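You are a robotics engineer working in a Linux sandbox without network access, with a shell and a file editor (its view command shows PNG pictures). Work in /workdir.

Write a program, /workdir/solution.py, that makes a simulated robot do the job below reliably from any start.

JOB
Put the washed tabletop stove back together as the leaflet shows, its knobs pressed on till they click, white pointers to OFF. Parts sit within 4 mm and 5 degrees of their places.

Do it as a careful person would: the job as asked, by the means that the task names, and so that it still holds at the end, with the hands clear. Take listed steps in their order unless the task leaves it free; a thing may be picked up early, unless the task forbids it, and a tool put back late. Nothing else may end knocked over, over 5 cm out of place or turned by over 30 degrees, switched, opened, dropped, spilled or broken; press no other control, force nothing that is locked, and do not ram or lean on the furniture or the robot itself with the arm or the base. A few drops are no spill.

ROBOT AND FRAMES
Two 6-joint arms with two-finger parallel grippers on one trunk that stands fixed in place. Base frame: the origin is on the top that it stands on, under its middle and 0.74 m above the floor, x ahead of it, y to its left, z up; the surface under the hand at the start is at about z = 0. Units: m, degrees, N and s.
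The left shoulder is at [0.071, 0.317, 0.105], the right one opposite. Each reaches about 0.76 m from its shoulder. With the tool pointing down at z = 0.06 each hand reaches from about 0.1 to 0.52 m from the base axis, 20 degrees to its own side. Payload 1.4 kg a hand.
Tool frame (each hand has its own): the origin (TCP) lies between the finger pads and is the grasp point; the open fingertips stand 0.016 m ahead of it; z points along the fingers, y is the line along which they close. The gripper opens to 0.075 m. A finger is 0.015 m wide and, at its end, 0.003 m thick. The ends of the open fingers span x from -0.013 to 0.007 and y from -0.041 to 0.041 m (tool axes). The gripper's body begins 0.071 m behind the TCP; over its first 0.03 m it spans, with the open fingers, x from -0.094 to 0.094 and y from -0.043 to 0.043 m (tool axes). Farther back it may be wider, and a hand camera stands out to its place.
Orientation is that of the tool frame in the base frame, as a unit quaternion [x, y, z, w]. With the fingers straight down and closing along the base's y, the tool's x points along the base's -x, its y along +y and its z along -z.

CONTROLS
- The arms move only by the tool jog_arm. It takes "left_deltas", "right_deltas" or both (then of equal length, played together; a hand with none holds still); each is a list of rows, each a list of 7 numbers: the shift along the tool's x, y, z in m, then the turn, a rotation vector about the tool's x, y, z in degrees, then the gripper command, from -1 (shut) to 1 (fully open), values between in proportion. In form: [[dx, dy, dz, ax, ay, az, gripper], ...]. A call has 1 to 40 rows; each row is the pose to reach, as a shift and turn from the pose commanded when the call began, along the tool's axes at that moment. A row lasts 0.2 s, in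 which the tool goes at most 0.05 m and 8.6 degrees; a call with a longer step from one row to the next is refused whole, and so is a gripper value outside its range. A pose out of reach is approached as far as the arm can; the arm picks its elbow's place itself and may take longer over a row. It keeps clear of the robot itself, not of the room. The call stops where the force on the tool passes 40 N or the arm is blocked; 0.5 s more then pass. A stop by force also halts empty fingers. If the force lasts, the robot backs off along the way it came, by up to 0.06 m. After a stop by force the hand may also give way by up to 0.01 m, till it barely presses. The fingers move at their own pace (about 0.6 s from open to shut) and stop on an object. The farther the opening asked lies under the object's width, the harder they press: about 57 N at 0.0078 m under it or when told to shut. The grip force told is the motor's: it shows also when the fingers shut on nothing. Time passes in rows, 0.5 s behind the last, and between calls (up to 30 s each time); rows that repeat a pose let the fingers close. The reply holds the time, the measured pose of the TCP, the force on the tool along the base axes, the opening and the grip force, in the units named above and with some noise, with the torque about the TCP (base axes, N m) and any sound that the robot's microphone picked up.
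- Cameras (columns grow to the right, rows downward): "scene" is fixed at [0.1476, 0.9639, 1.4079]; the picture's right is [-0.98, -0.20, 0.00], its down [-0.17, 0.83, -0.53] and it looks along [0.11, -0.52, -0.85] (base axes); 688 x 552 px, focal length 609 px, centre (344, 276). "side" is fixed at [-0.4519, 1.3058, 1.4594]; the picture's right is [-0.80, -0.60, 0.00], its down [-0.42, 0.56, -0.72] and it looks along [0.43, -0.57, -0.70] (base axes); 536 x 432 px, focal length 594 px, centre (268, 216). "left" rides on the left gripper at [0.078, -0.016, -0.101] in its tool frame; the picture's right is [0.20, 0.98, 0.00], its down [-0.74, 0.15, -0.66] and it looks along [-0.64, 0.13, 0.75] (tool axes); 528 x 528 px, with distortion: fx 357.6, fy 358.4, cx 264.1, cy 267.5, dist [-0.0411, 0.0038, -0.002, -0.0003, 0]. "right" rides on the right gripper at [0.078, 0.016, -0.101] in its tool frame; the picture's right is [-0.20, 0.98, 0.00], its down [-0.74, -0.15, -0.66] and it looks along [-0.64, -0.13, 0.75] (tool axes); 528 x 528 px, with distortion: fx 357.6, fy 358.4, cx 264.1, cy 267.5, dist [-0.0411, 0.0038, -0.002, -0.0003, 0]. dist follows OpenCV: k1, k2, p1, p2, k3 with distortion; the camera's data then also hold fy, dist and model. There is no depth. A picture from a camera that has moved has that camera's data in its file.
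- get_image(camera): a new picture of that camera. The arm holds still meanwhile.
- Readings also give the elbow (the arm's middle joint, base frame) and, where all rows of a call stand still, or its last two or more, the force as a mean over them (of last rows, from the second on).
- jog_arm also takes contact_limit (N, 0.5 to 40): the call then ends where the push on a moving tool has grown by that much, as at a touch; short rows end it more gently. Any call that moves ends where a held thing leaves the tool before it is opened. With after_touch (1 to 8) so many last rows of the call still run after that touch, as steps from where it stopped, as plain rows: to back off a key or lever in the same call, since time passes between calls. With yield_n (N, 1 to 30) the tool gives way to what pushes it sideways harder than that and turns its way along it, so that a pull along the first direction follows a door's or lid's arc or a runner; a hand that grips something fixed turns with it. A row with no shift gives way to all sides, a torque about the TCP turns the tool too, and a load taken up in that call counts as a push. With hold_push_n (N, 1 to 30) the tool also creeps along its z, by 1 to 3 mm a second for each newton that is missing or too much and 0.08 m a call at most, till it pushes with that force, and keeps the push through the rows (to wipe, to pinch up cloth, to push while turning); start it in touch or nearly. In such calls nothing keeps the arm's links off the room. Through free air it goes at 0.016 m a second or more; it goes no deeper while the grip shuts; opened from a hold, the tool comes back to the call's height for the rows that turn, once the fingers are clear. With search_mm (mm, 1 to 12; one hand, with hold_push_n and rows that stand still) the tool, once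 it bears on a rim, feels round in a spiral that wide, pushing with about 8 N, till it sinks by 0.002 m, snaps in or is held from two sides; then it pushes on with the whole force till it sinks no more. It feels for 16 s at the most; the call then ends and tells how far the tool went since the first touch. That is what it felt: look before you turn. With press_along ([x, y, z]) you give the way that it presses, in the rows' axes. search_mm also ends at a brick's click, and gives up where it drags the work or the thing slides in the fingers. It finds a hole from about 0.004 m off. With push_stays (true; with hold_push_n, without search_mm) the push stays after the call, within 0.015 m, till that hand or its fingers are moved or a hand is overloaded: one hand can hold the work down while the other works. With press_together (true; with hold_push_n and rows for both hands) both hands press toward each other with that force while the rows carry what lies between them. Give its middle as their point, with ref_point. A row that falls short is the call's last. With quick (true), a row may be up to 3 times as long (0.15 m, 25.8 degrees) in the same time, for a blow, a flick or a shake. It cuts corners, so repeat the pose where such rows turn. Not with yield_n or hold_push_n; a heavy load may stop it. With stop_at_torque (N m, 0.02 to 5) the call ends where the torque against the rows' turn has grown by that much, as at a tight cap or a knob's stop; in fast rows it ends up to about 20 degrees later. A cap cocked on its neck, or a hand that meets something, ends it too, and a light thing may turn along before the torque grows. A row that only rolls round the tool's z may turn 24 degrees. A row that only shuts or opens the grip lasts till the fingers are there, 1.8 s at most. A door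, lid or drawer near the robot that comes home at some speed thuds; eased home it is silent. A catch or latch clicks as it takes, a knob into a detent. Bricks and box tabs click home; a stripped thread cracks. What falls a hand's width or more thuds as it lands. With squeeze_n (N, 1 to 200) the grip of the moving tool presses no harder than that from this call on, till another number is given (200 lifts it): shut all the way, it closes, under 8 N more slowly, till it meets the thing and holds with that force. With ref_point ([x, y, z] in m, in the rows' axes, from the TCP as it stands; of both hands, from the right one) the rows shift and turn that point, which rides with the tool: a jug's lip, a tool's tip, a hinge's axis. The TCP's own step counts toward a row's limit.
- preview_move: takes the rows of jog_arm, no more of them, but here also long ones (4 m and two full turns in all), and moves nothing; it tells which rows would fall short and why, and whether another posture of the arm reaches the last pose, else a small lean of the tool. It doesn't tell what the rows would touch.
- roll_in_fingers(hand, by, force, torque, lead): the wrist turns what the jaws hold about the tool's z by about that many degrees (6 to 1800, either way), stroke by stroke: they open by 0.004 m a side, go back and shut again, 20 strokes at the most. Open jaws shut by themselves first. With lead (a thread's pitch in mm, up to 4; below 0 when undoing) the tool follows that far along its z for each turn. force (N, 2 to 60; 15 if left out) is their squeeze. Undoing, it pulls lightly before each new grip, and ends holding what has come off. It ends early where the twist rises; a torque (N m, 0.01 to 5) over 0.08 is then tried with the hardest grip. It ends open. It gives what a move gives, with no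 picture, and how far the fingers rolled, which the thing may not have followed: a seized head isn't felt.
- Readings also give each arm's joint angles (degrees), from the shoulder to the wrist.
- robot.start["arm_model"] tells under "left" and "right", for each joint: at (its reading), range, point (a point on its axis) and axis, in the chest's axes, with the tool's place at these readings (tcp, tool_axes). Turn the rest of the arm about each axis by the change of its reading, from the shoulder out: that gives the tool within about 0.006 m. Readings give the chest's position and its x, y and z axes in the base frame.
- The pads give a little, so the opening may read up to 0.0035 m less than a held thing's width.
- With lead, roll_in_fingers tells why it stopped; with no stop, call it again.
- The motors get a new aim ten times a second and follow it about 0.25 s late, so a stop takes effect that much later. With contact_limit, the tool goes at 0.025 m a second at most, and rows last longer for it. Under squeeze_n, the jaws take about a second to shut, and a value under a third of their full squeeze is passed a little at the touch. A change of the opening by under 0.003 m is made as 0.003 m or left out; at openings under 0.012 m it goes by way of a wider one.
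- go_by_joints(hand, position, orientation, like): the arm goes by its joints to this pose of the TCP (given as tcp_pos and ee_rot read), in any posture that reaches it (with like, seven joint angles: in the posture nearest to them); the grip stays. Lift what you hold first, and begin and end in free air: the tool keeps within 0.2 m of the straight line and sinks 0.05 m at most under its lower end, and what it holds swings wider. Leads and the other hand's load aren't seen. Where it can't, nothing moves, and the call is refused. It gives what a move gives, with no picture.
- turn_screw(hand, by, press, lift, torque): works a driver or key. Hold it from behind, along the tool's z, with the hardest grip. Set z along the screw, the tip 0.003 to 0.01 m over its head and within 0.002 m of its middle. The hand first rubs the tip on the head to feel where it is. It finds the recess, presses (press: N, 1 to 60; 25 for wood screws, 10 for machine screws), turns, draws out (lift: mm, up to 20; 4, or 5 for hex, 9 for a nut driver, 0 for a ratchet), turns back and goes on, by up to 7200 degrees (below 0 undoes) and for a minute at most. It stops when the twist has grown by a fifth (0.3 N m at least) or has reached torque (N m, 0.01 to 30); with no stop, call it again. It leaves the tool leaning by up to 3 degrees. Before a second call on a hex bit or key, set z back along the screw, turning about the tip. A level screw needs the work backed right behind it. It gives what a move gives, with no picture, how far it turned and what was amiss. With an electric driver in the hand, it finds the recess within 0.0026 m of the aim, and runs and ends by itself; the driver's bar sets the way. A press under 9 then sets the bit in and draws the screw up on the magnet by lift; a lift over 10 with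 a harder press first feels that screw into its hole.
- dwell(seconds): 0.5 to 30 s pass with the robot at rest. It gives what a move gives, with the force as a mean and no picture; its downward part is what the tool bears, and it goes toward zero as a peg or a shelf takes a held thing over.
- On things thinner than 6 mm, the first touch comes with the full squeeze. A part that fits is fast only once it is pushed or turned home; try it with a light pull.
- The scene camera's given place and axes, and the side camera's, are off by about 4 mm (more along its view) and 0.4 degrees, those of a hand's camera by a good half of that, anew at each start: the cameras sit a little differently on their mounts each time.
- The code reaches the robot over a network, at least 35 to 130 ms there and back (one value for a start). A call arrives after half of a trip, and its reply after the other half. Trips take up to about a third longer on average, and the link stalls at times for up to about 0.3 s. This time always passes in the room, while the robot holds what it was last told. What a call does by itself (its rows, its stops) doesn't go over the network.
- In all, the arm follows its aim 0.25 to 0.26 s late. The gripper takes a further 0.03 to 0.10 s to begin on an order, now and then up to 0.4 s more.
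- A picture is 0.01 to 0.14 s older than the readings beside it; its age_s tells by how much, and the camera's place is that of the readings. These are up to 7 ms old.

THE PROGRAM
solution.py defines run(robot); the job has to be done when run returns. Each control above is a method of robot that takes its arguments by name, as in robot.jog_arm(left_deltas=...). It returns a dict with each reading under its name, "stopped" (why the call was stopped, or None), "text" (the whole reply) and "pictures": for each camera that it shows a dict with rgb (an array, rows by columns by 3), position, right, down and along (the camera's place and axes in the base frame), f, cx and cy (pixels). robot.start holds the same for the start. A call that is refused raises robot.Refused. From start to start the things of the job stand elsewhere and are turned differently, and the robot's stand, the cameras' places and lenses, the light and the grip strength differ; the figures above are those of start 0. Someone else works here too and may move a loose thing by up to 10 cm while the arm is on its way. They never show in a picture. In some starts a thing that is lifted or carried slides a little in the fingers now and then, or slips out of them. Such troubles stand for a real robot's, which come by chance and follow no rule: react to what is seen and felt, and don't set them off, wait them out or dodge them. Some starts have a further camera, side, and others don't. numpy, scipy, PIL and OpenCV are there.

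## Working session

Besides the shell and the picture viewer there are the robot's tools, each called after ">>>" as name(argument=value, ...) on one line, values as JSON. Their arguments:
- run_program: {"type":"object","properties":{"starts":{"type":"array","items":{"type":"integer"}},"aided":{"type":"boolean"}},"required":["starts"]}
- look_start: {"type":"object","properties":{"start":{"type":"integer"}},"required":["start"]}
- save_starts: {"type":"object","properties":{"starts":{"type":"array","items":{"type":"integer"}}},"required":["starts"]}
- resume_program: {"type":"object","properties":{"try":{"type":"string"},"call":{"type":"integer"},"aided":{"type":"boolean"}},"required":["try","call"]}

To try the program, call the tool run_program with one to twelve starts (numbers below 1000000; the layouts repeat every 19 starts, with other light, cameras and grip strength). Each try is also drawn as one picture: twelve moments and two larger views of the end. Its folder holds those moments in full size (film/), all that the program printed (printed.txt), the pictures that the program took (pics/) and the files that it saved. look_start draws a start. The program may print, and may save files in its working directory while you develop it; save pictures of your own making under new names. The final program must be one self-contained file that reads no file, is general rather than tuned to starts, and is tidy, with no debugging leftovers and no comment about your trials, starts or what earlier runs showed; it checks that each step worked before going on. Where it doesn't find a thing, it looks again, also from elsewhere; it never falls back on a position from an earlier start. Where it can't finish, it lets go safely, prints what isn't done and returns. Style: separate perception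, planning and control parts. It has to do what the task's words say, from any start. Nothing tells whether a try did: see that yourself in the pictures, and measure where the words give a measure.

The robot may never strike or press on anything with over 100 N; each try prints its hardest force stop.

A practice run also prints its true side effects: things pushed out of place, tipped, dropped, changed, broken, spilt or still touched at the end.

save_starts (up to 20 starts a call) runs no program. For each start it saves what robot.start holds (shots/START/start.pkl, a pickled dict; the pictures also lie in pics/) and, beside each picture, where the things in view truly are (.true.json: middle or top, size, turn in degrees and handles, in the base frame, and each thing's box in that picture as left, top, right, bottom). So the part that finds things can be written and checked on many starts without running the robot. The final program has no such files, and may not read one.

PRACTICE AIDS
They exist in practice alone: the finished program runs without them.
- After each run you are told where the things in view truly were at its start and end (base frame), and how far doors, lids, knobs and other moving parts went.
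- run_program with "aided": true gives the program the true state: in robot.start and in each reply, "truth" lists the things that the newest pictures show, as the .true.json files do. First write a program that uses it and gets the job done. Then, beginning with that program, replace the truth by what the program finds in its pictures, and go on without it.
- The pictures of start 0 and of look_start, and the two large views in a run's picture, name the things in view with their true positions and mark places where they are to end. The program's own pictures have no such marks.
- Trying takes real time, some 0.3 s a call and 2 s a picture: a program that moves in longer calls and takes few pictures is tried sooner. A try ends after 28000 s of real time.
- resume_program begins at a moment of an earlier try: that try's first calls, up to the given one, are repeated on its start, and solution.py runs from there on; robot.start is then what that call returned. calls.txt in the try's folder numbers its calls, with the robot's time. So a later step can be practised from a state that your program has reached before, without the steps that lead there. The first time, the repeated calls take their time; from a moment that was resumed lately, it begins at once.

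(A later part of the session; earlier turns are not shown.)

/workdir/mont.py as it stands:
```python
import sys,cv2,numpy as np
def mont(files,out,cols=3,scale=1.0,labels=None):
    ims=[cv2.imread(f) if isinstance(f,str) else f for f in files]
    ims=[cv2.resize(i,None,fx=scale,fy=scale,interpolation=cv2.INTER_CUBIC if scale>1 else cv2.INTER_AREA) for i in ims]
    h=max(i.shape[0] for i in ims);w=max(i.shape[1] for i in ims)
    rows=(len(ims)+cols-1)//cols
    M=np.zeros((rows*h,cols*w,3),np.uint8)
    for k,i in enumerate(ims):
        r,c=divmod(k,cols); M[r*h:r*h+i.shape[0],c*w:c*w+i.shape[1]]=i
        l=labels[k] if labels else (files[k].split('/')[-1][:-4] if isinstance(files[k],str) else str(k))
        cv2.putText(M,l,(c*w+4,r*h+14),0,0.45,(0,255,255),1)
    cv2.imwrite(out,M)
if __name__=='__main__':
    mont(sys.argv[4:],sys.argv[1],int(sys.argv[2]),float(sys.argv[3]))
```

>>> run_program(starts=[0], aided=true)

```text
start 0: the program ran to its end; ended at 9 s after 26 calls; force stops 0; side effects: none; picture: runs/003_start0/film.png
truly, at the start (base frame, m): green tabletop stove middle [0.32, 0.1, 0.04], turned -90.0 degrees; drip bowl middle [0.554, -0.3, 0.017], turned -91.0 degrees; large flame ring middle [0.47, 0.488, 0.019], turned -89.0 degrees; large flame cover middle [0.341, -0.281, 0.017], turned -92.0 degrees; pot support middle [0.342, 0.61, 0.033], turned -89.0 degrees; drip bowl middle [0.439, -0.482, 0.017], turned 80.0 degrees; small flame ring middle [0.559, 0.394, 0.019], turned 81.0 degrees; small flame cover middle [0.316, -0.391, 0.017], turned 162.0 degrees; pot support middle [0.346, 0.45, 0.033], turned -89.0 degrees; drip bowl middle [0.203, -0.478, 0.017], turned 87.0 degrees; medium flame ring middle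 [0.488, 0.378, 0.019], turned 156.0 degrees; medium flame cover middle [0.257, -0.288, 0.017], turned 9.0 degrees; pot support middle [0.536, 0.667, 0.031], turned -87.0 degrees; wind guard middle [0.388, -0.198, 0.048], turned -2.0 degrees; red stove knob middle [0.22, 0.461, 0.023], turned 124.0 degrees; red stove knob middle [0.147, 0.467, 0.013], turned -36.0 degrees
truly, at the end (base frame, m): green tabletop stove middle [0.32, 0.1, 0.04], turned -90.0 degrees; drip bowl middle [0.554, -0.3, 0.017], turned -91.0 degrees; large flame ring middle [0.47, 0.488, 0.019], turned -89.0 degrees; large flame cover middle [0.341, -0.281, 0.017], turned -92.0 degrees; pot support middle [0.342, 0.61, 0.033], turned -89.0 degrees; drip bowl middle [0.439, -0.482, 0.017], turned 80.0 degrees; small flame ring middle [0.559, 0.394, 0.019], turned 81.0 degrees; small flame cover middle [0.316, -0.391, 0.017], turned 162.0 degrees; pot support middle [0.346, 0.45, 0.033], turned -89.0 degrees; drip bowl middle [0.203, -0.478, 0.017], turned 87.0 degrees; medium flame ring middle [0.488, 0.378, 0.019], turned 156.0 degrees; medium flame cover middle [0.257, -0.288, 0.017], turned 9.0 degrees; pot support middle [0.536, 0.667, 0.031], turned -87.0 degrees; wind guard middle [0.388, -0.198, 0.048], turned -2.0 degrees; red stove knob middle [0.22, 0.461, 0.023], turned 124.0 degrees; red stove knob middle [0.147, 0.467, 0.013], turned -36.0 degrees
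0.004, -0.012]
right_ft_force: [-1.5, 0.3, -0.7]
right_wrist_torque: [-0.01, -0.03, 0.01]
right_gripper_width: 0.075
right_grip_force: 0.0
right_joint angles: [0.5, 26.3, 0.0, 73.8, 81.3, 89.5, 0.6]
right_elbow: [0.197, -0.2992, 0.3419]
chest position: [-0.0001, -0.0002, 0.1051]
chest axes: [[1.0, 0.0, 0.0], [0.0, 1.0, 0.0], [0.0, 0.0, 1.0]]
taken
dict_keys(['stopped', 'text', 'taken', 'truth', 'pictures'])
clock: 6.0
left_tcp_pos: [0.2712, 0.2015, 0.1293]
left_ee_rot: [0.002, 1.0, 0.006, -0.002]
left_ft_force: [4.7, -1.1, 1.6]
left_wrist_torque: [0.07, 0.08, -0.1]
left_gripper_width: 0.075
left_grip_force: 0.0
left_joint angles: [21.5, 0.8, 0.0, 102.9, 76.8, 90.6, 21.3]
left_elbow: [0.082, 0.2912, 0.3689]
right_tcp_pos: [0.3989, -0.2956, 0.1186]
right_ee_rot: [0.002, 1.0, 0.004, -0.012]
right_ft_force: [0.6, 0.2, -0.2]
right_wrist_torque: [0.06, 0.0, 0.0]
right_gripper_width: 0.075
right_grip_force: 0.1
right_joint angles: [0.4, 26.3, 0.0, 73.8, 81.3, 89.5, 0.6]
right_elbow: [0.197, -0.2992, 0.3419]
chest position: [-0.0001, -0.0002, 0.1051]
chest axes: [[1.0, 0.0, 0.0], [0.0, 1.0, 0.0], [0.0, 0.0, 1.0]]
taken
dict_keys(['stopped', 'text', 'taken', 'truth', 'pictures'])
refused it found no way there; nothing moved
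taken
dict_keys(['stopped', 'text', 'taken', 'truth', 'pictures'])
refused it found no way there; nothing moved
taken
dict_keys(['stopped', 'text', 'taken', 'truth', 'pictures'])
clock: 8.0
left_tcp_pos: [0.2238, 0.4507, 0.1015]
left_ee_rot: [-0.002, 0.987, 0.007, -0.161]
left_ft_force: [2.0, 0.1, 1.4]
left_wrist_torque: [-0.07, -0.05, -0.03]
left_gripper_width: 0.075
left_grip_force: 0.1
left_joint angles: [-29.9, 11.2, 0.0, 103.5, 81.2, 99.7, -28.4]
left_elbow: [0.122, 0.335, 0.3641]
right_tcp_pos: [0.3989, -0.2955, 0.1186]
right_ee_rot: [0.002, 1.0, 0.004, -0.012]
right_ft_force: [-0.4, 0.6, -0.7]
right_wrist_torque: [0.0, 0.03, 0.01]
right_gripper_width: 0.075
right_grip_force: 0.1
right_joint angles: [0.4, 26.3, 0.0, 73.8, 81.3, 89.5, 0.6]
right_elbow: [0.197, -0.2992, 0.3419]
chest position: [-0.0001, -0.0002, 0.1051]
chest axes: [[1.0, 0.0001, 0.0], [-0.0001, 1.0, 0.0], [0.0, 0.0, 1.0]]
taken
dict_keys(['stopped', 'text', 'taken', 'truth', 'pictures'])
refused it found no way there; nothing moved
taken
dict_keys(['stopped', 'text', 'taken', 'truth', 'pictures'])
refused it found no way there; nothing moved
taken
dict_keys(['stopped', 'text', 'taken', 'truth', 'pictures'])
taken
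dict_keys(['stopped', 'text', 'taken', 'truth', 'pictures'])
```

```bash
cd /workdir; ls runs/003_start0 runs/003_start0/pics; head -c 1500 runs/003_start0/printed.txt; echo; grep -E "refused|left_tcp|left_ee|left_joint" runs/003_start0/printed.txt | uniq; cat runs/003_start0/calls.txt | cut -c1-200
```

```text
runs/003_start0:
calls.txt
film
film.png
pics
printed.txt
solution.py

runs/003_start0/pics:
000_left.json
000_left.png
000_right.json
000_right.png
000_scene.json
000_scene.png
000_side.json
000_side.png
003_left.json
003_left.png
005_left.json
005_left.png
007_left.json
007_left.png
009_left.json
009_left.png
011_left.json
011_left.png
013_left.json
013_left.png
016_left.json
016_left.png
018_left.json
018_left.png
020_left.json
020_left.png
022_left.json
022_left.png
024_right.json
024_right.png
026_right.json
026_right.png
027_scene.json
027_scene.png
['Refused', 'start']
[{'name': 'green tabletop stove', 'centre': [0.32, 0.1, 0.04], 'size': [0.46, 0.224, 0.08], 'yaw': -90.0, 'tilt': 0, 'foot_top_z': [0.0, 0.08]}, {'name': 'drip bowl', 'centre': [0.554, -0.3, 0.017], 'size': [0.104, 0.104, 0.014], 'yaw': -91.0, 'tilt': 0, 'foot_top_z': [0.01, 0.024]}, {'name': 'large flame ring', 'centre': [0.47, 0.488, 0.019], 'size': [0.058, 0.055, 0.017], 'yaw': -89.0, 'tilt': 0, 'foot_top_z': [0.01, 0.027]}, {'name': 'large flame cover', 'centre': [0.341, -0.281, 0.017], 'size': [0.06, 0.06, 0.014], 'yaw': -92.0, 'tilt': 0, 'foot_top_z': [0.01, 0.025]}, {'name': 'pot support', 'centre': [0.342, 0.61, 0.033], 'size': [0.121, 0.121, 0.045], 'yaw': -89.0, 'tilt': 0, 'foot_top_z': [0.01, 0.055]}, {'name': 'drip bowl', 'centre': [0.439, -0.482, 0.017], 'size': [0.104, 0.104, 0.014], 'yaw': 80.0, 'tilt': 0, 'foot_top_z': [0.01, 0.024]}, {'name': 'small flame ring', 'centre': [0.559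, 0.394, 0.019], 'size': [0.039, 0.037, 0.017], 'yaw': 81.0, 'tilt': 0, 'foot_top_z': [0.01, 0.027]}, {'name': 'small flame cover', 'centre': [0.316, -0.391, 0.017], 'size': [0.041, 0.041, 0.014], 'yaw': 162.0, 'tilt': 0, 'foot_top_z': [0.01, 0.025]}, {'name': 'pot support', 'centre': [0.346, 0.45, 0.033], 'size': [0.121, 0.121, 0.045], 'yaw': -89.0, 'tilt': 0, 'foot_top_z': [0.01, 0.055]}, {'name': 'drip bowl', 'centre': [0.203, -0.478, 0.017], 'size': [0.104, 0.104, 0.014], 'yaw': 87.0, 'tilt': 0, 'foot_top_z': [0.01, 0.024]}, {'name': 'medium flame ring', 'centr
refused it found no way there; nothing moved
left_tcp_pos: [0.4027, 0.1688, 0.2432]
left_ee_rot: [0.003, 0.968, 0.001, 0.25]
left_joint angles: [23.6, 10.5, 0.0, 67.1, 75.5, 101.2, 20.5]
refused it found no way there; nothing moved
left_tcp_pos: [0.4009, 0.1225, 0.2004]
left_ee_rot: [0.002, 0.984, 0.002, 0.177]
left_joint angles: [28.8, 20.2, 0.0, 62.9, 79.0, 99.9, 27.0]
refused it found no way there; nothing moved
left_tcp_pos: [0.3539, 0.199, 0.1469]
left_ee_rot: [0.0, 1.0, 0.004, 0.002]
left_joint angles: [16.9, 18.2, 0.0, 78.4, 83.4, 90.6, 16.9]
left_tcp_pos: [0.2712, 0.2015, 0.1293]
left_ee_rot: [0.002, 1.0, 0.006, -0.002]
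left_joint angles: [21.5, 0.8, 0.0, 102.9, 76.8, 90.6, 21.3]
refused it found no way there; nothing moved
left_tcp_pos: [0.2238, 0.4507, 0.1015]
left_ee_rot: [-0.002, 0.987, 0.007, -0.161]
left_joint angles: [-29.9, 11.2, 0.0, 103.5, 81.2, 99.7, -28.4]
refused it found no way there; nothing moved
1 1.8 s go_by_joints
2 1.9 s get_image
3 2.2 s get_image
4 2.4 s get_image
5 3.4 s go_by_joints
6 3.5 s get_image
7 3.7 s get_image
8 4.7 s go_by_joints
9 4.9 s get_image
10 6.0 s go_by_joints
11 6.1 s get_image
12 6.3 s get_image
13 6.6 s get_image
14 8.0 s go_by_joints
15 8.1 s get_image
16 8.3 s get_image
17 8.6 s get_image
18 8.7 s get_image
```

```bash
cd /workdir; P=runs/003_start0/pics; python3 mont.py v/a.png 2 1.8 $P/003_left.png $P/009_left.png $P/013_left.png $P/016_left.png
```

```text
(no output)
```

View /workdir/v/a.png

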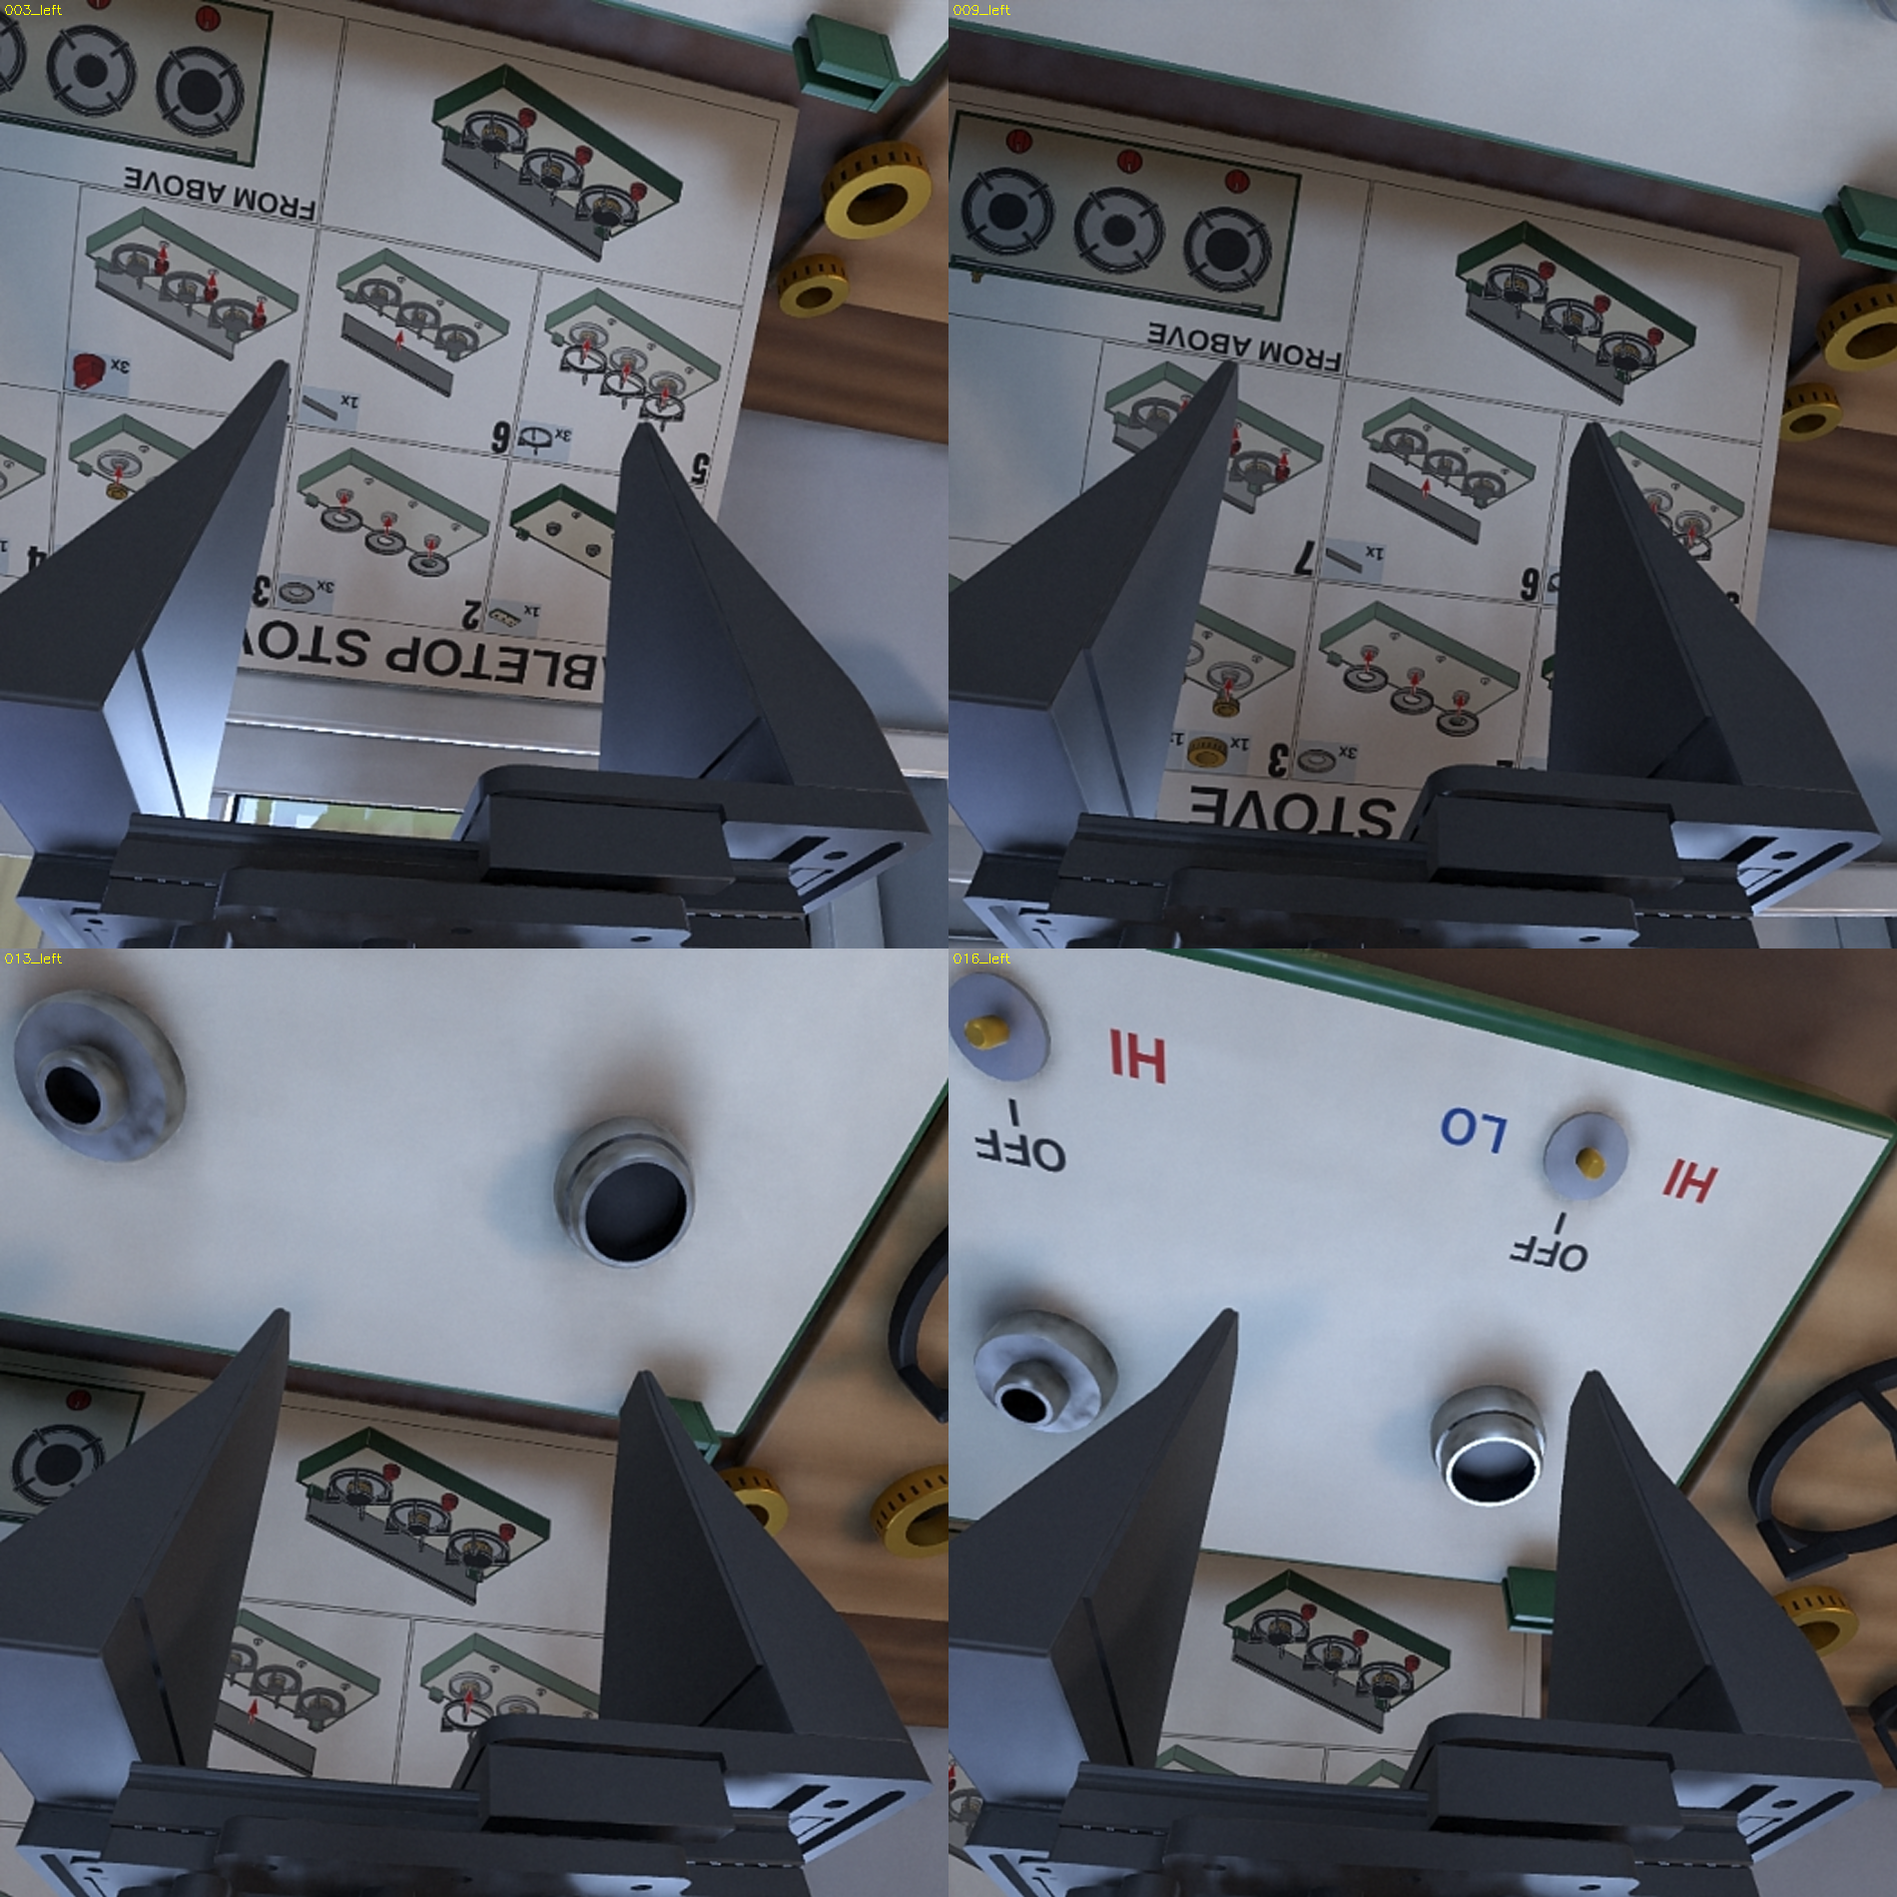

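```bash
cd /workdir; P=runs/003_start0/pics; python3 mont.py v/a.png 2 1.5 $P/022_left.png $P/024_right.png; python3 -c "
from mont import *
ims=[]
import json
for i in range(19):
    im=cv2.imread(f'shots/{i}/pics/000_scene.png')
    c=json.load(open(f'shots/{i}/pics/000_scene.json'))
    st=[t for t in json.load(open(f'shots/{i}/pics/000_scene.true.json'))['things'] if 'stove' in t['name'] and 'knob' not in t['name']][0]
    xs,ys=np.meshgrid(np.linspace(0.8,-0.8,1000),np.linspace(0.40,-0.30,438))
    P=np.stack([st['centre'][0]+ys,st['centre'][1]+xs,0*xs+0.03],-1)-c['position']
    z=P@c['along']; u=c['cx']+c['f']*(P@c['right'])/z; v=c['cy']+c['f']*(P@c['down'])/z
    ims.append(cv2.remap(im,u.astype('f4'),v.astype('f4'),cv2.INTER_CUBIC))
mont(ims[:10],'v/b.png',2)
mont(ims[10:],'v/c.png',2,labels=[str(i) for i in range(10,19)])
"
```

```text
(no output)
```

View /workdir/v/a.png

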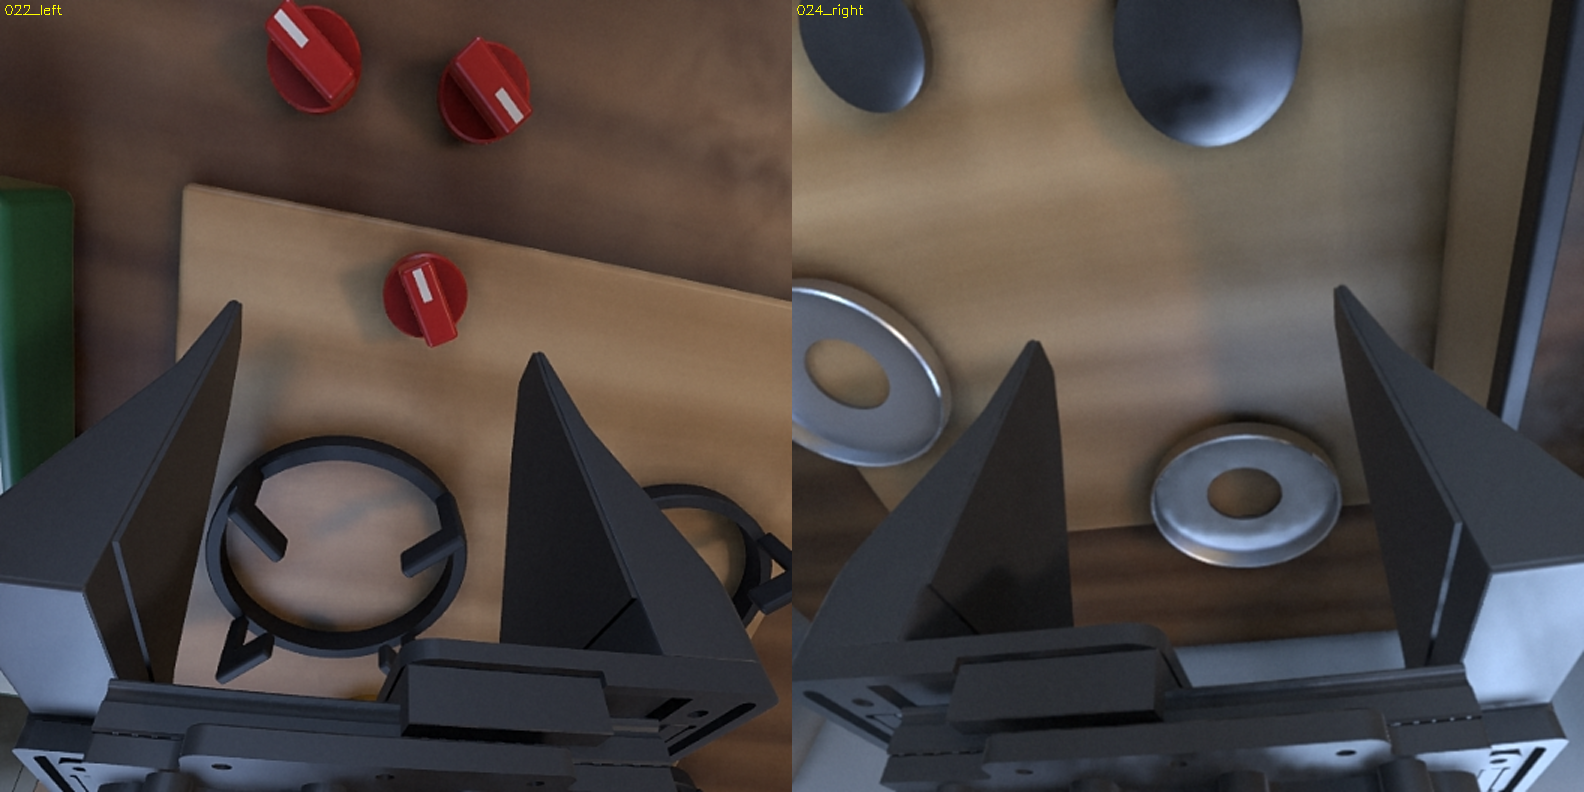

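View /workdir/v/c.png

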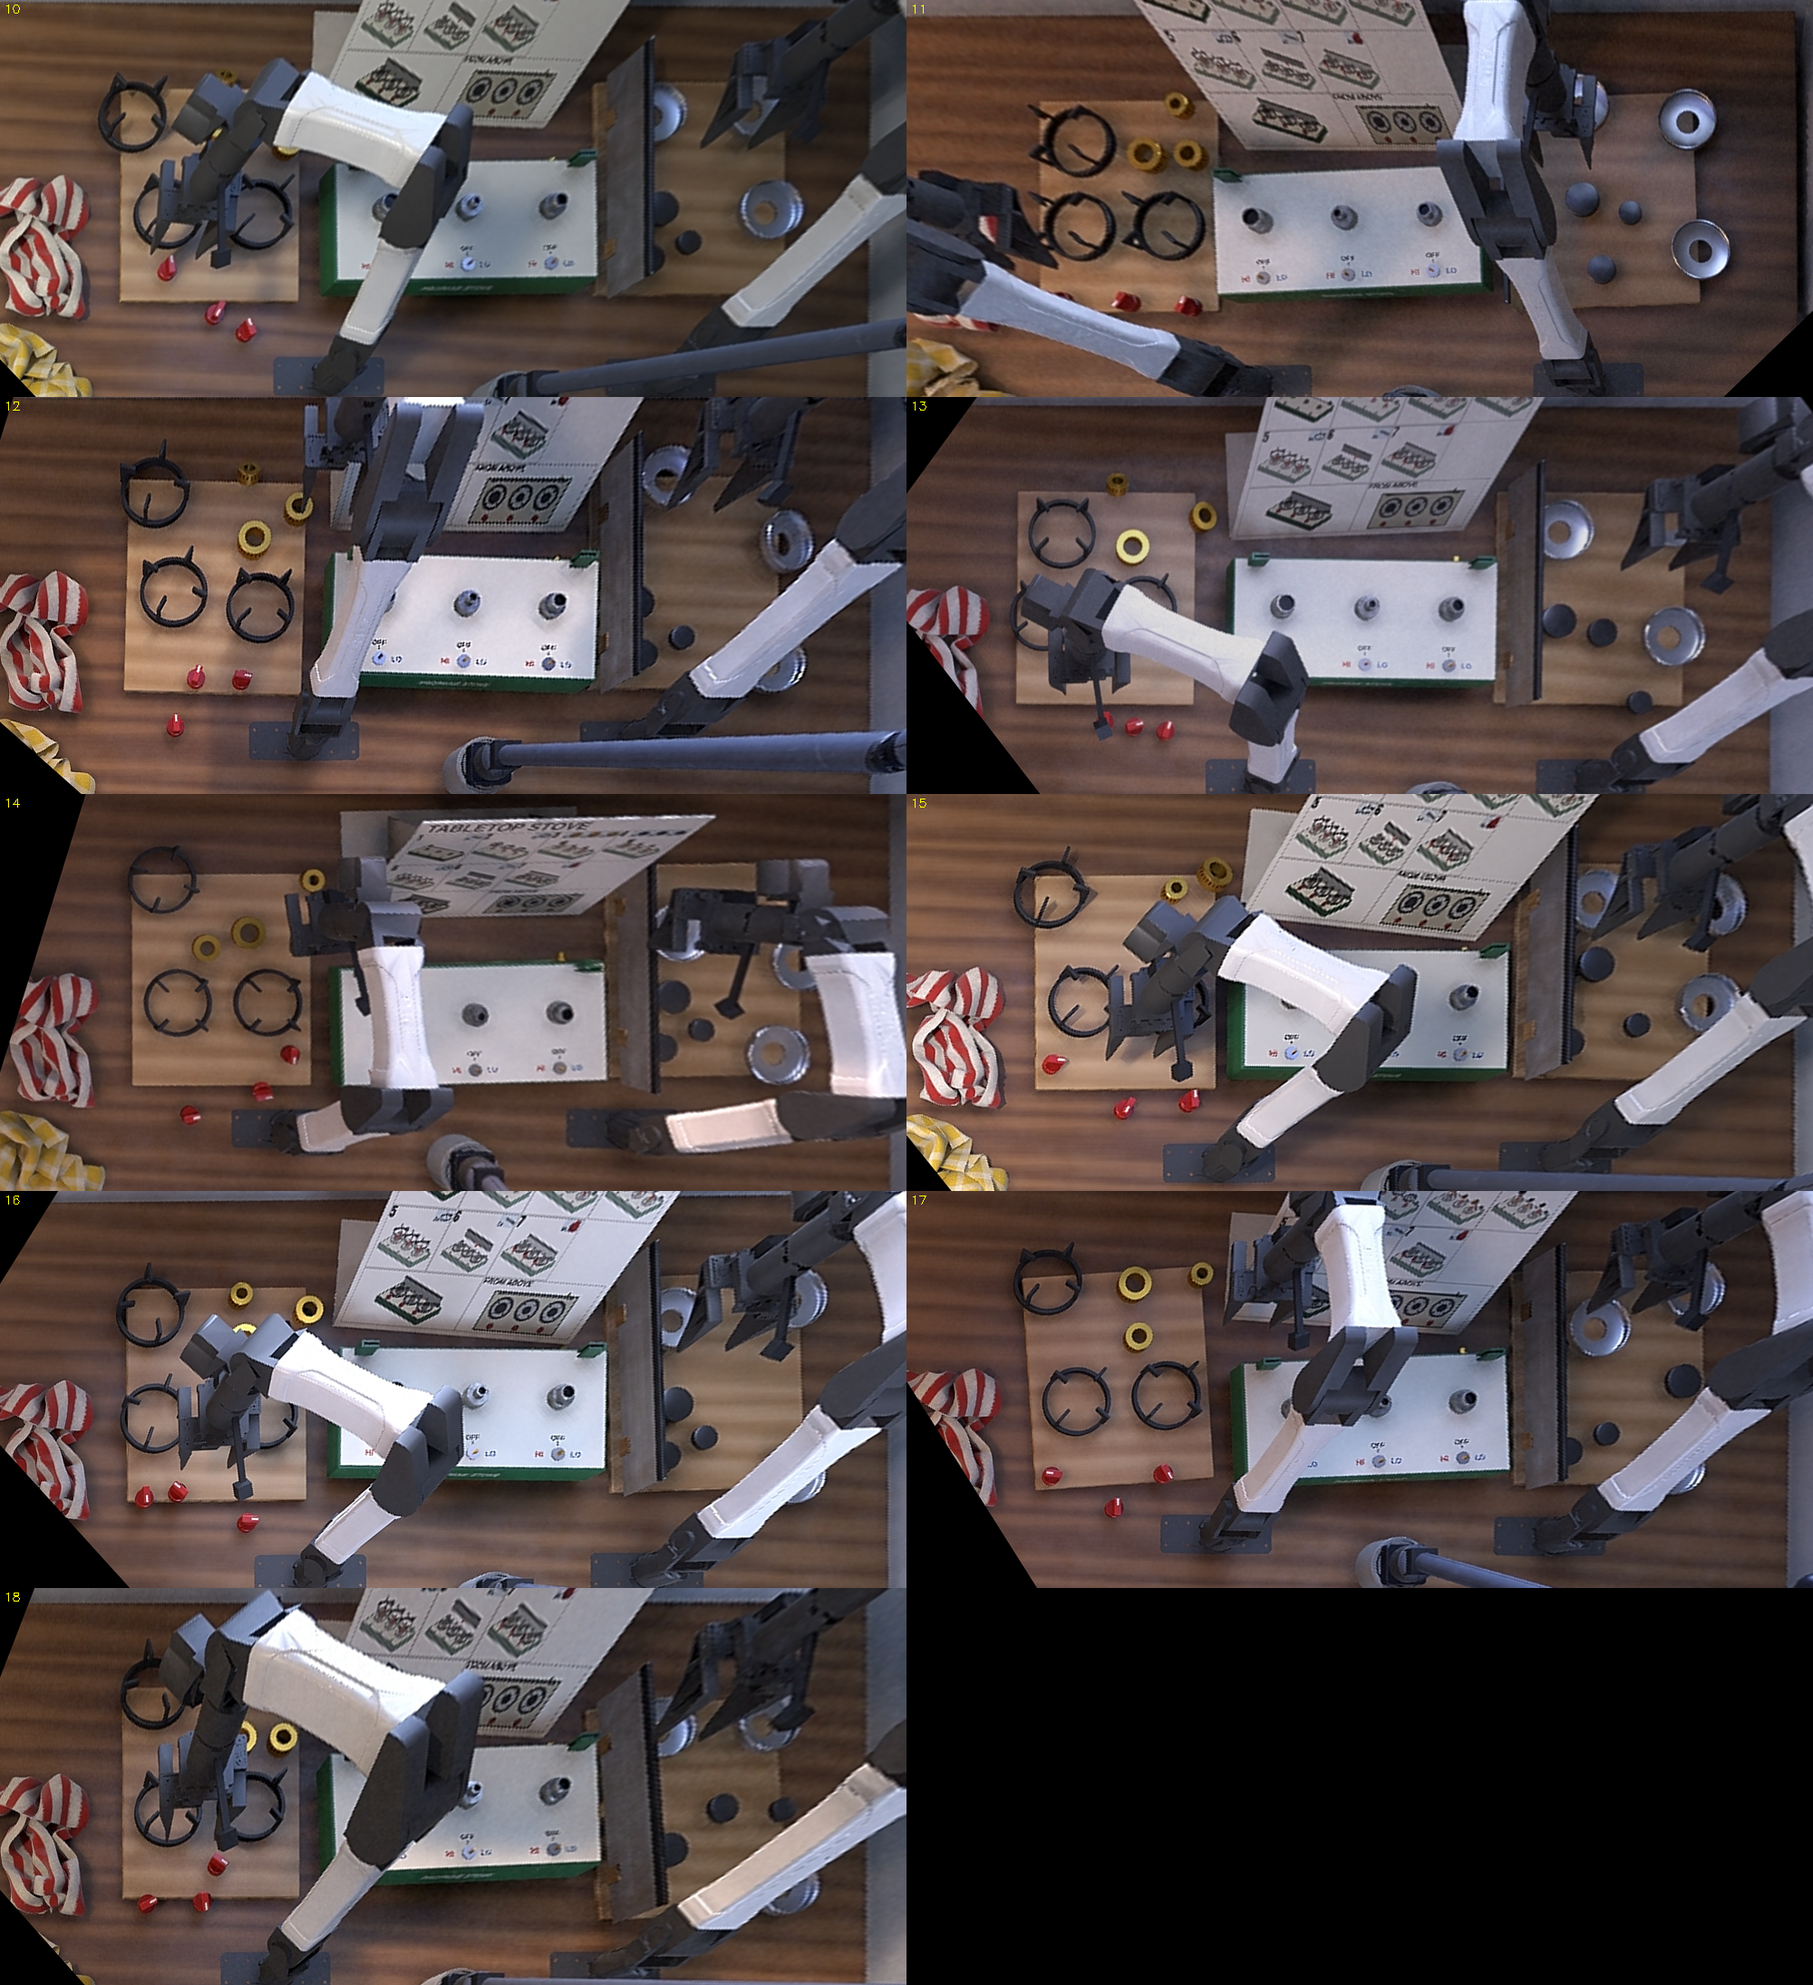

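```bash
cd /workdir; cat > kin.py <<'E'
import numpy as np
from scipy.spatial.transform import Rotation as Rot
def rx(a):
    c,s=np.cos(a),np.sin(a); return np.array([[1,0,0],[0,c,-s],[0,s,c]])
def ry(a):
    c,s=np.cos(a),np.sin(a); return np.array([[c,0,s],[0,1,0],[-s,0,c]])
def rz(a):
    c,s=np.cos(a),np.sin(a); return np.array([[c,-s,0],[s,c,0],[0,0,1]])
def T(R=None,p=None):
    M=np.eye(4)
    if R is not None: M[:3,:3]=R
    if p is not None: M[:3,3]=p
    return M
D=np.pi/180
DOWN=np.diag([-1.,1,-1])
def Rdown(yaw=0,pitch=0,roll=0):
    return rz(yaw*D)@ry(-pitch*D)@DOWN@rz(roll*D)
# generic joints: q = yaw, shoulder, elbow, wrist pitch, wrist yaw, roll
UP=0.264; FA=np.array([-0.06,0,0.245]); W1=0.0706; TOOL=np.array([0.044,0,0.1686])
def fk(side,q,frames=False):
    b=np.array([0.06,0.3*side,0.105])
    R1=rz(q[0]); p2=b+R1@[0.02,0,0]
    R2=R1@ry(q[1]); p3=p2+R2@[0,0,UP]
    R3=R2@ry(q[2]); p4=p3+R3@FA
    R4=R3@ry(q[3]); p5=p4+R4@[0,0,W1]
    R5=R4@rx(q[4]); R6=R5@rz(q[5])
    M=T(R6,p5+R6@TOOL)
    if frames: return M,[b,p2,p3,p4,p5,p5],[np.array([0,0,1.]),R1[:,1],R1[:,1],R1[:,1],R4[:,0],R5[:,2]]
    return M
def q_of(side,j):
    j=np.asarray(j,float)
    return np.array([-side*j[0],j[1],j[3],j[4],side*(j[5]-90),-side*j[6]])*D
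E
python3 -c "
from kin import *
import pickle
np.set_printoptions(precision=4,suppress=True)
for i in (0,1,3,11):
  s=pickle.load(open(f'shots/{i}/start.pkl','rb'))
  for h,side in (('left',1),('right',-1)):
    M=fk(side,q_of(side,s[h+'_joint angles']))
    R=Rot.from_quat(s[h+'_ee_rot']).as_matrix()
    print(h,s[h+'_joint angles'],(M[:3,3]-s[h+'_tcp_pos'])*1000,Rot.from_matrix(R.T@M[:3,:3]).as_rotvec()/D)
    c=s['pictures'][h]; 
    print('   cam',R.T@(c['position']-s[h+'_tcp_pos']),R.T@c['right'],R.T@c['along'],c['f'],c['fy'],c['cx'],c['cy'],c['dist'],c['rgb'].shape, s['arm_model'][h]['point'][0])
"; grep -A8 "left_tcp_pos: \[0.2238" runs/003_start0/printed.txt | head -8
```

```text
left [-56.0, 23.3, 0.0, 80.3, 75.7, 90.5, -55.7] [ 2.1861 -1.5587  0.2819] [ 0.5059 -0.8055  0.0412]
   cam [ 0.0782 -0.0164 -0.1   ] [ 0.203   0.9792 -0.0015] [-0.6418  0.1342  0.755 ] 357.6 358.4 264.1 267.5 [-0.0411  0.0038 -0.002  -0.0003  0.    ] (528, 528, 3) [0.06, 0.3, -0.0409]
right [0.4, 26.3, 0.0, 73.8, 81.3, 89.5, 0.6] [ 0.1663 -2.7448  1.1265] [ 0.9709  0.0188 -0.0236]
   cam [ 0.0784  0.0174 -0.101 ] [-0.202   0.9793 -0.0005] [-0.6412 -0.132   0.756 ] 357.6 358.4 264.1 267.5 [-0.0411  0.0038 -0.002  -0.0003  0.    ] (528, 528, 3) [0.06, -0.3, -0.0409]
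left [0.6, 25.2, 0.0, 76.5, 79.4, 89.6, 0.5] [-0.2098  2.0756  1.235 ] [-0.7542 -0.049  -0.0181]
   cam [ 0.0784 -0.0163 -0.1004] [ 0.2037  0.9791 -0.0007] [-0.6426  0.1342  0.7543] 357.6 358.4 264.1 267.5 [-0.0411  0.0038 -0.002  -0.0003  0.    ] (528, 528, 3) [0.06, 0.3, -0.0409]
right [0.5, 26.3, 0.0, 73.7, 81.8, 89.5, 0.5] [-0.1257 -2.6449  1.1202] [ 0.9739 -0.0377  0.0076]
   cam [ 0.0775  0.0157 -0.1009] [-0.2042  0.9789 -0.0009] [-0.6423 -0.1332  0.7548] 357.6 358.4 264.1 267.5 [-0.0411  0.0038 -0.002  -0.0003  0.    ] (528, 528, 3) [0.06, -0.3, -0.0409]
left [0.5, 25.2, 0.0, 76.5, 79.7, 89.5, 0.7] [0.3502 3.0134 1.0929] [-1.0877 -0.0969  0.0216]
   cam [ 0.0782 -0.0164 -0.1   ] [0.2022 0.9793 0.0003] [-0.6444  0.1328  0.7531] 357.6 358.4 264.1 267.5 [-0.0411  0.0038 -0.002  -0.0003  0.    ] (528, 528, 3) [0.06, 0.3, -0.0409]
right [0.4, 26.3, 0.0, 73.6, 81.6, 89.7, 0.7] [ 0.1893 -1.7828  1.0895] [ 0.6584 -0.109  -0.0388]
   cam [ 0.0782  0.0172 -0.1005] [-0.2027  0.9792  0.0017] [-0.6448 -0.1349  0.7523] 357.6 358.4 264.1 267.5 [-0.0411  0.0038 -0.002  -0.0003  0.    ] (528, 528, 3) [0.06, -0.3, -0.0409]
left [-54.2, 23.7, 0.0, 81.0, 75.0, 90.7, -53.9] [ 3.3089 -2.577   0.4461] [ 0.8587 -1.0843  0.0417]
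   cam [ 0.078  -0.0159 -0.1003] [0.2033 0.9791 0.0009] [-0.6427  0.1327  0.7545] 357.6 358.4 264.1 267.5 [-0.0411  0.0038 -0.002  -0.0003  0.    ] (528, 528, 3) [0.06, 0.3, -0.0409]
right [0.5, 26.2, 0.0, 73.9, 81.6, 89.4, 0.4] [ 0.4072 -3.2157  1.0981] [ 1.1877 -0.023  -0.0912]
   cam [ 0.0789  0.0157 -0.101 ] [-0.203   0.9792  0.0006] [-0.643  -0.1336  0.7542] 357.6 358.4 264.1 267.5 [-0.0411  0.0038 -0.002  -0.0003  0.    ] (528, 528, 3) [0.06, -0.3, -0.0409]
left_tcp_pos: [0.2238, 0.4507, 0.1015]
left_ee_rot: [-0.002, 0.987, 0.007, -0.161]
left_ft_force: [2.0, 0.1, 1.4]
left_wrist_torque: [-0.07, -0.05, -0.03]
left_gripper_width: 0.075
left_grip_force: 0.1
left_joint angles: [-29.9, 11.2, 0.0, 103.5, 81.2, 99.7, -28.4]
left_elbow: [0.122, 0.335, 0.3641]
```

```bash
cd /workdir; python3 - <<'E'
s=open('kin.py').read()
s=s.replace("side*(j[5]-90)","-side*(j[5]-90)")
s+='''
LO=np.array([-148,-88,2,-88,-88,-118])*D; HI=np.array([148,118,175,88,88,118])*D
L2=np.hypot(FA[0],FA[2]); A2=np.arctan2(-FA[0],FA[2])
def ik(side,M):
    R=M[:3,:3]; p5=M[:3,3]-R@TOOL-np.array([0.06,0.3*side,0.105])
    q1=np.arctan2(p5[1],p5[0]); A=rz(-q1)@R
    q5=np.arcsin(np.clip(-A[1,2],-1,1)); s=np.arctan2(A[0,2],A[2,2])%(2*np.pi); q6=np.arctan2(A[1,0],A[1,1])
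    r=np.hypot(p5[0],p5[1])-0.02-W1*np.sin(s); z=p5[2]-W1*np.cos(s)
    c=(r*r+z*z-UP*UP-L2*L2)/(2*UP*L2)
    if abs(c)>1: return None
    e=np.arccos(c); q2=np.arctan2(r,z)-np.arctan2(L2*np.sin(e),UP+L2*c); q3=e+A2
    return np.array([q1,q2,q3,s-q2-q3,q5,q6])
def ok(q,m=2): return q is not None and np.all(q>LO+m*D) and np.all(q<HI-m*D)
'''
open('kin.py','w').write(s)
E
cat > exp.py <<'E'
import numpy as np, pickle
from kin import *
SIDE={'left':1,'right':-1}
class X:
    def __init__(s,robot):
        s.r=robot; s.log=[]; s.last=robot.start; s.grip={'left':1.,'right':1.}
        s.cmd={h:s.pose(h) for h in SIDE}; s.rec('start',robot.start)
    def rec(s,kind,r,**kw):
        d={k:v for k,v in r.items() if k not in('pictures',)}
        d['kind']=kind; d['cmd']={h:m.copy() for h,m in s.cmd.items()}; d.update(kw)
        d['pics']={k:dict(v) for k,v in r.get('pictures',{}).items()}
        s.log.append(d)
        if 'left_tcp_pos' in r: s.last=r
        return r
    def pose(s,h): return T(Rot.from_quat(s.last[h+'_ee_rot']).as_matrix(),s.last[h+'_tcp_pos'])
    def q(s,h): return q_of(SIDE[h],s.last[h+'_joint angles'])
    def gbj(s,h,M):
        r=s.r.go_by_joints(hand=h,position=M[:3,3].tolist(),orientation=Rot.from_matrix(M[:3,:3]).as_quat().tolist())
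        s.cmd[h]=M.copy(); return s.rec('gbj',r,hand=h)
    def rows(s,h,Ms,grip=None,**kw):
        if grip is not None: s.grip[h]=grip
        for k in range(0,len(Ms),40):
            I=np.linalg.inv(s.cmd[h]); rows=[]
            for M in Ms[k:k+40]:
                E=I@M; rows.append(E[:3,3].tolist()+(Rot.from_matrix(E[:3,:3]).as_rotvec()/D).tolist()+[s.grip[h]])
            r=s.r.jog_arm(**{h+'_deltas':rows},**kw); s.cmd[h]=M.copy(); s.rec('jog',r,hand=h,kw=kw)
            if r['stopped']: print('stopped',r['stopped']); break
        return r
    def line(s,h,M,step=0.03,astep=6,hold=0,**kw):
        A=s.cmd[h]; rv=Rot.from_matrix(A[:3,:3].T@M[:3,:3]).as_rotvec(); d=M[:3,3]-A[:3,3]
        n=int(max(1,np.ceil(np.linalg.norm(d)/step),np.ceil(np.linalg.norm(rv)/D/astep)))
        return s.rows(h,[T(A[:3,:3]@Rot.from_rotvec(rv*t).as_matrix(),A[:3,3]+d*t) for t in np.arange(1,n+1)/n]+[M]*hold,**kw)
    def jmove(s,h,q,hold=0,**kw):
        sd=SIDE[h]; q0=ik(sd,s.cmd[h]); n=1
        while True:
            Ms=[fk(sd,q0+(q-q0)*t) for t in np.arange(0,n+1)/n]
            if all(np.linalg.norm(a[:3,3]-b[:3,3])<0.04 and Rot.from_matrix(a[:3,:3].T@b[:3,:3]).magnitude()<8*D for a,b in zip(Ms,Ms[1:])): break
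            n+=1
        return s.rows(h,Ms[1:]+[Ms[-1]]*hold,**kw)
    def pic(s,c,**kw): return s.rec('pic',s.r.get_image(camera=c),cam=c,**kw)
    def save(s,name='log.pkl'): pickle.dump(s.log,open(name,'wb'))
CAM={h:T(np.array([[0.203*sd,0.9792,0],[-0.739,0.153*sd,-0.656],[-0.6425,0.1333*sd,0.7546]]).T,[0.078,-0.016*sd,-0.1005]) for h,sd in SIDE.items()}
E
cat > solution.py <<'E'
import sys,time,os; sys.path.insert(0,'/workdir')
from exp import *
def run(robot):
    print(os.getcwd(),os.cpu_count()); t0=time.time()
    x=X(robot); st=[t for t in robot.start['truth'] if 'tabletop' in t['name']][0]; c=np.array(st['centre'])
    rng=np.random.default_rng(1)
    for h in SIDE:
        M=x.pose(h); x.line(h,T(Rdown(0,25),M[:3,3]+[0,0,0.1]))
    for h,sd in SIDE.items():
        n=0
        while n<22:
            tg=c+[rng.uniform(-0.08,0.06),rng.uniform(-0.2,0.2),0.01]
            R=Rdown(rng.uniform(-110,110),rng.uniform(-25,35),rng.uniform(-30,30))
            d=rng.uniform(0.2,0.38); C=CAM[h]
            ray=R@C[:3,:3]@[0,-0.25,1]; ray/=np.linalg.norm(ray)
            p=tg-ray*d-R@C[:3,3]; M=T(R,p); q=ik(sd,M)
            if not ok(q,4) or p[2]<0.15 or p[0]>c[0]+0.1 or p[0]<0.2 or ray[2]>-0.7 or abs(q[0])>75*D or q[2]<30*D: continue
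            n+=1; x.jmove(h,q,hold=1); x.pic(h)
        x.jmove(h,ik(sd,T(Rdown(sd*50,25),[0.27,sd*0.55,0.22])))
    x.pic('scene')
    x.save(); print(time.time()-t0)
E
```

```text
(no output)
```

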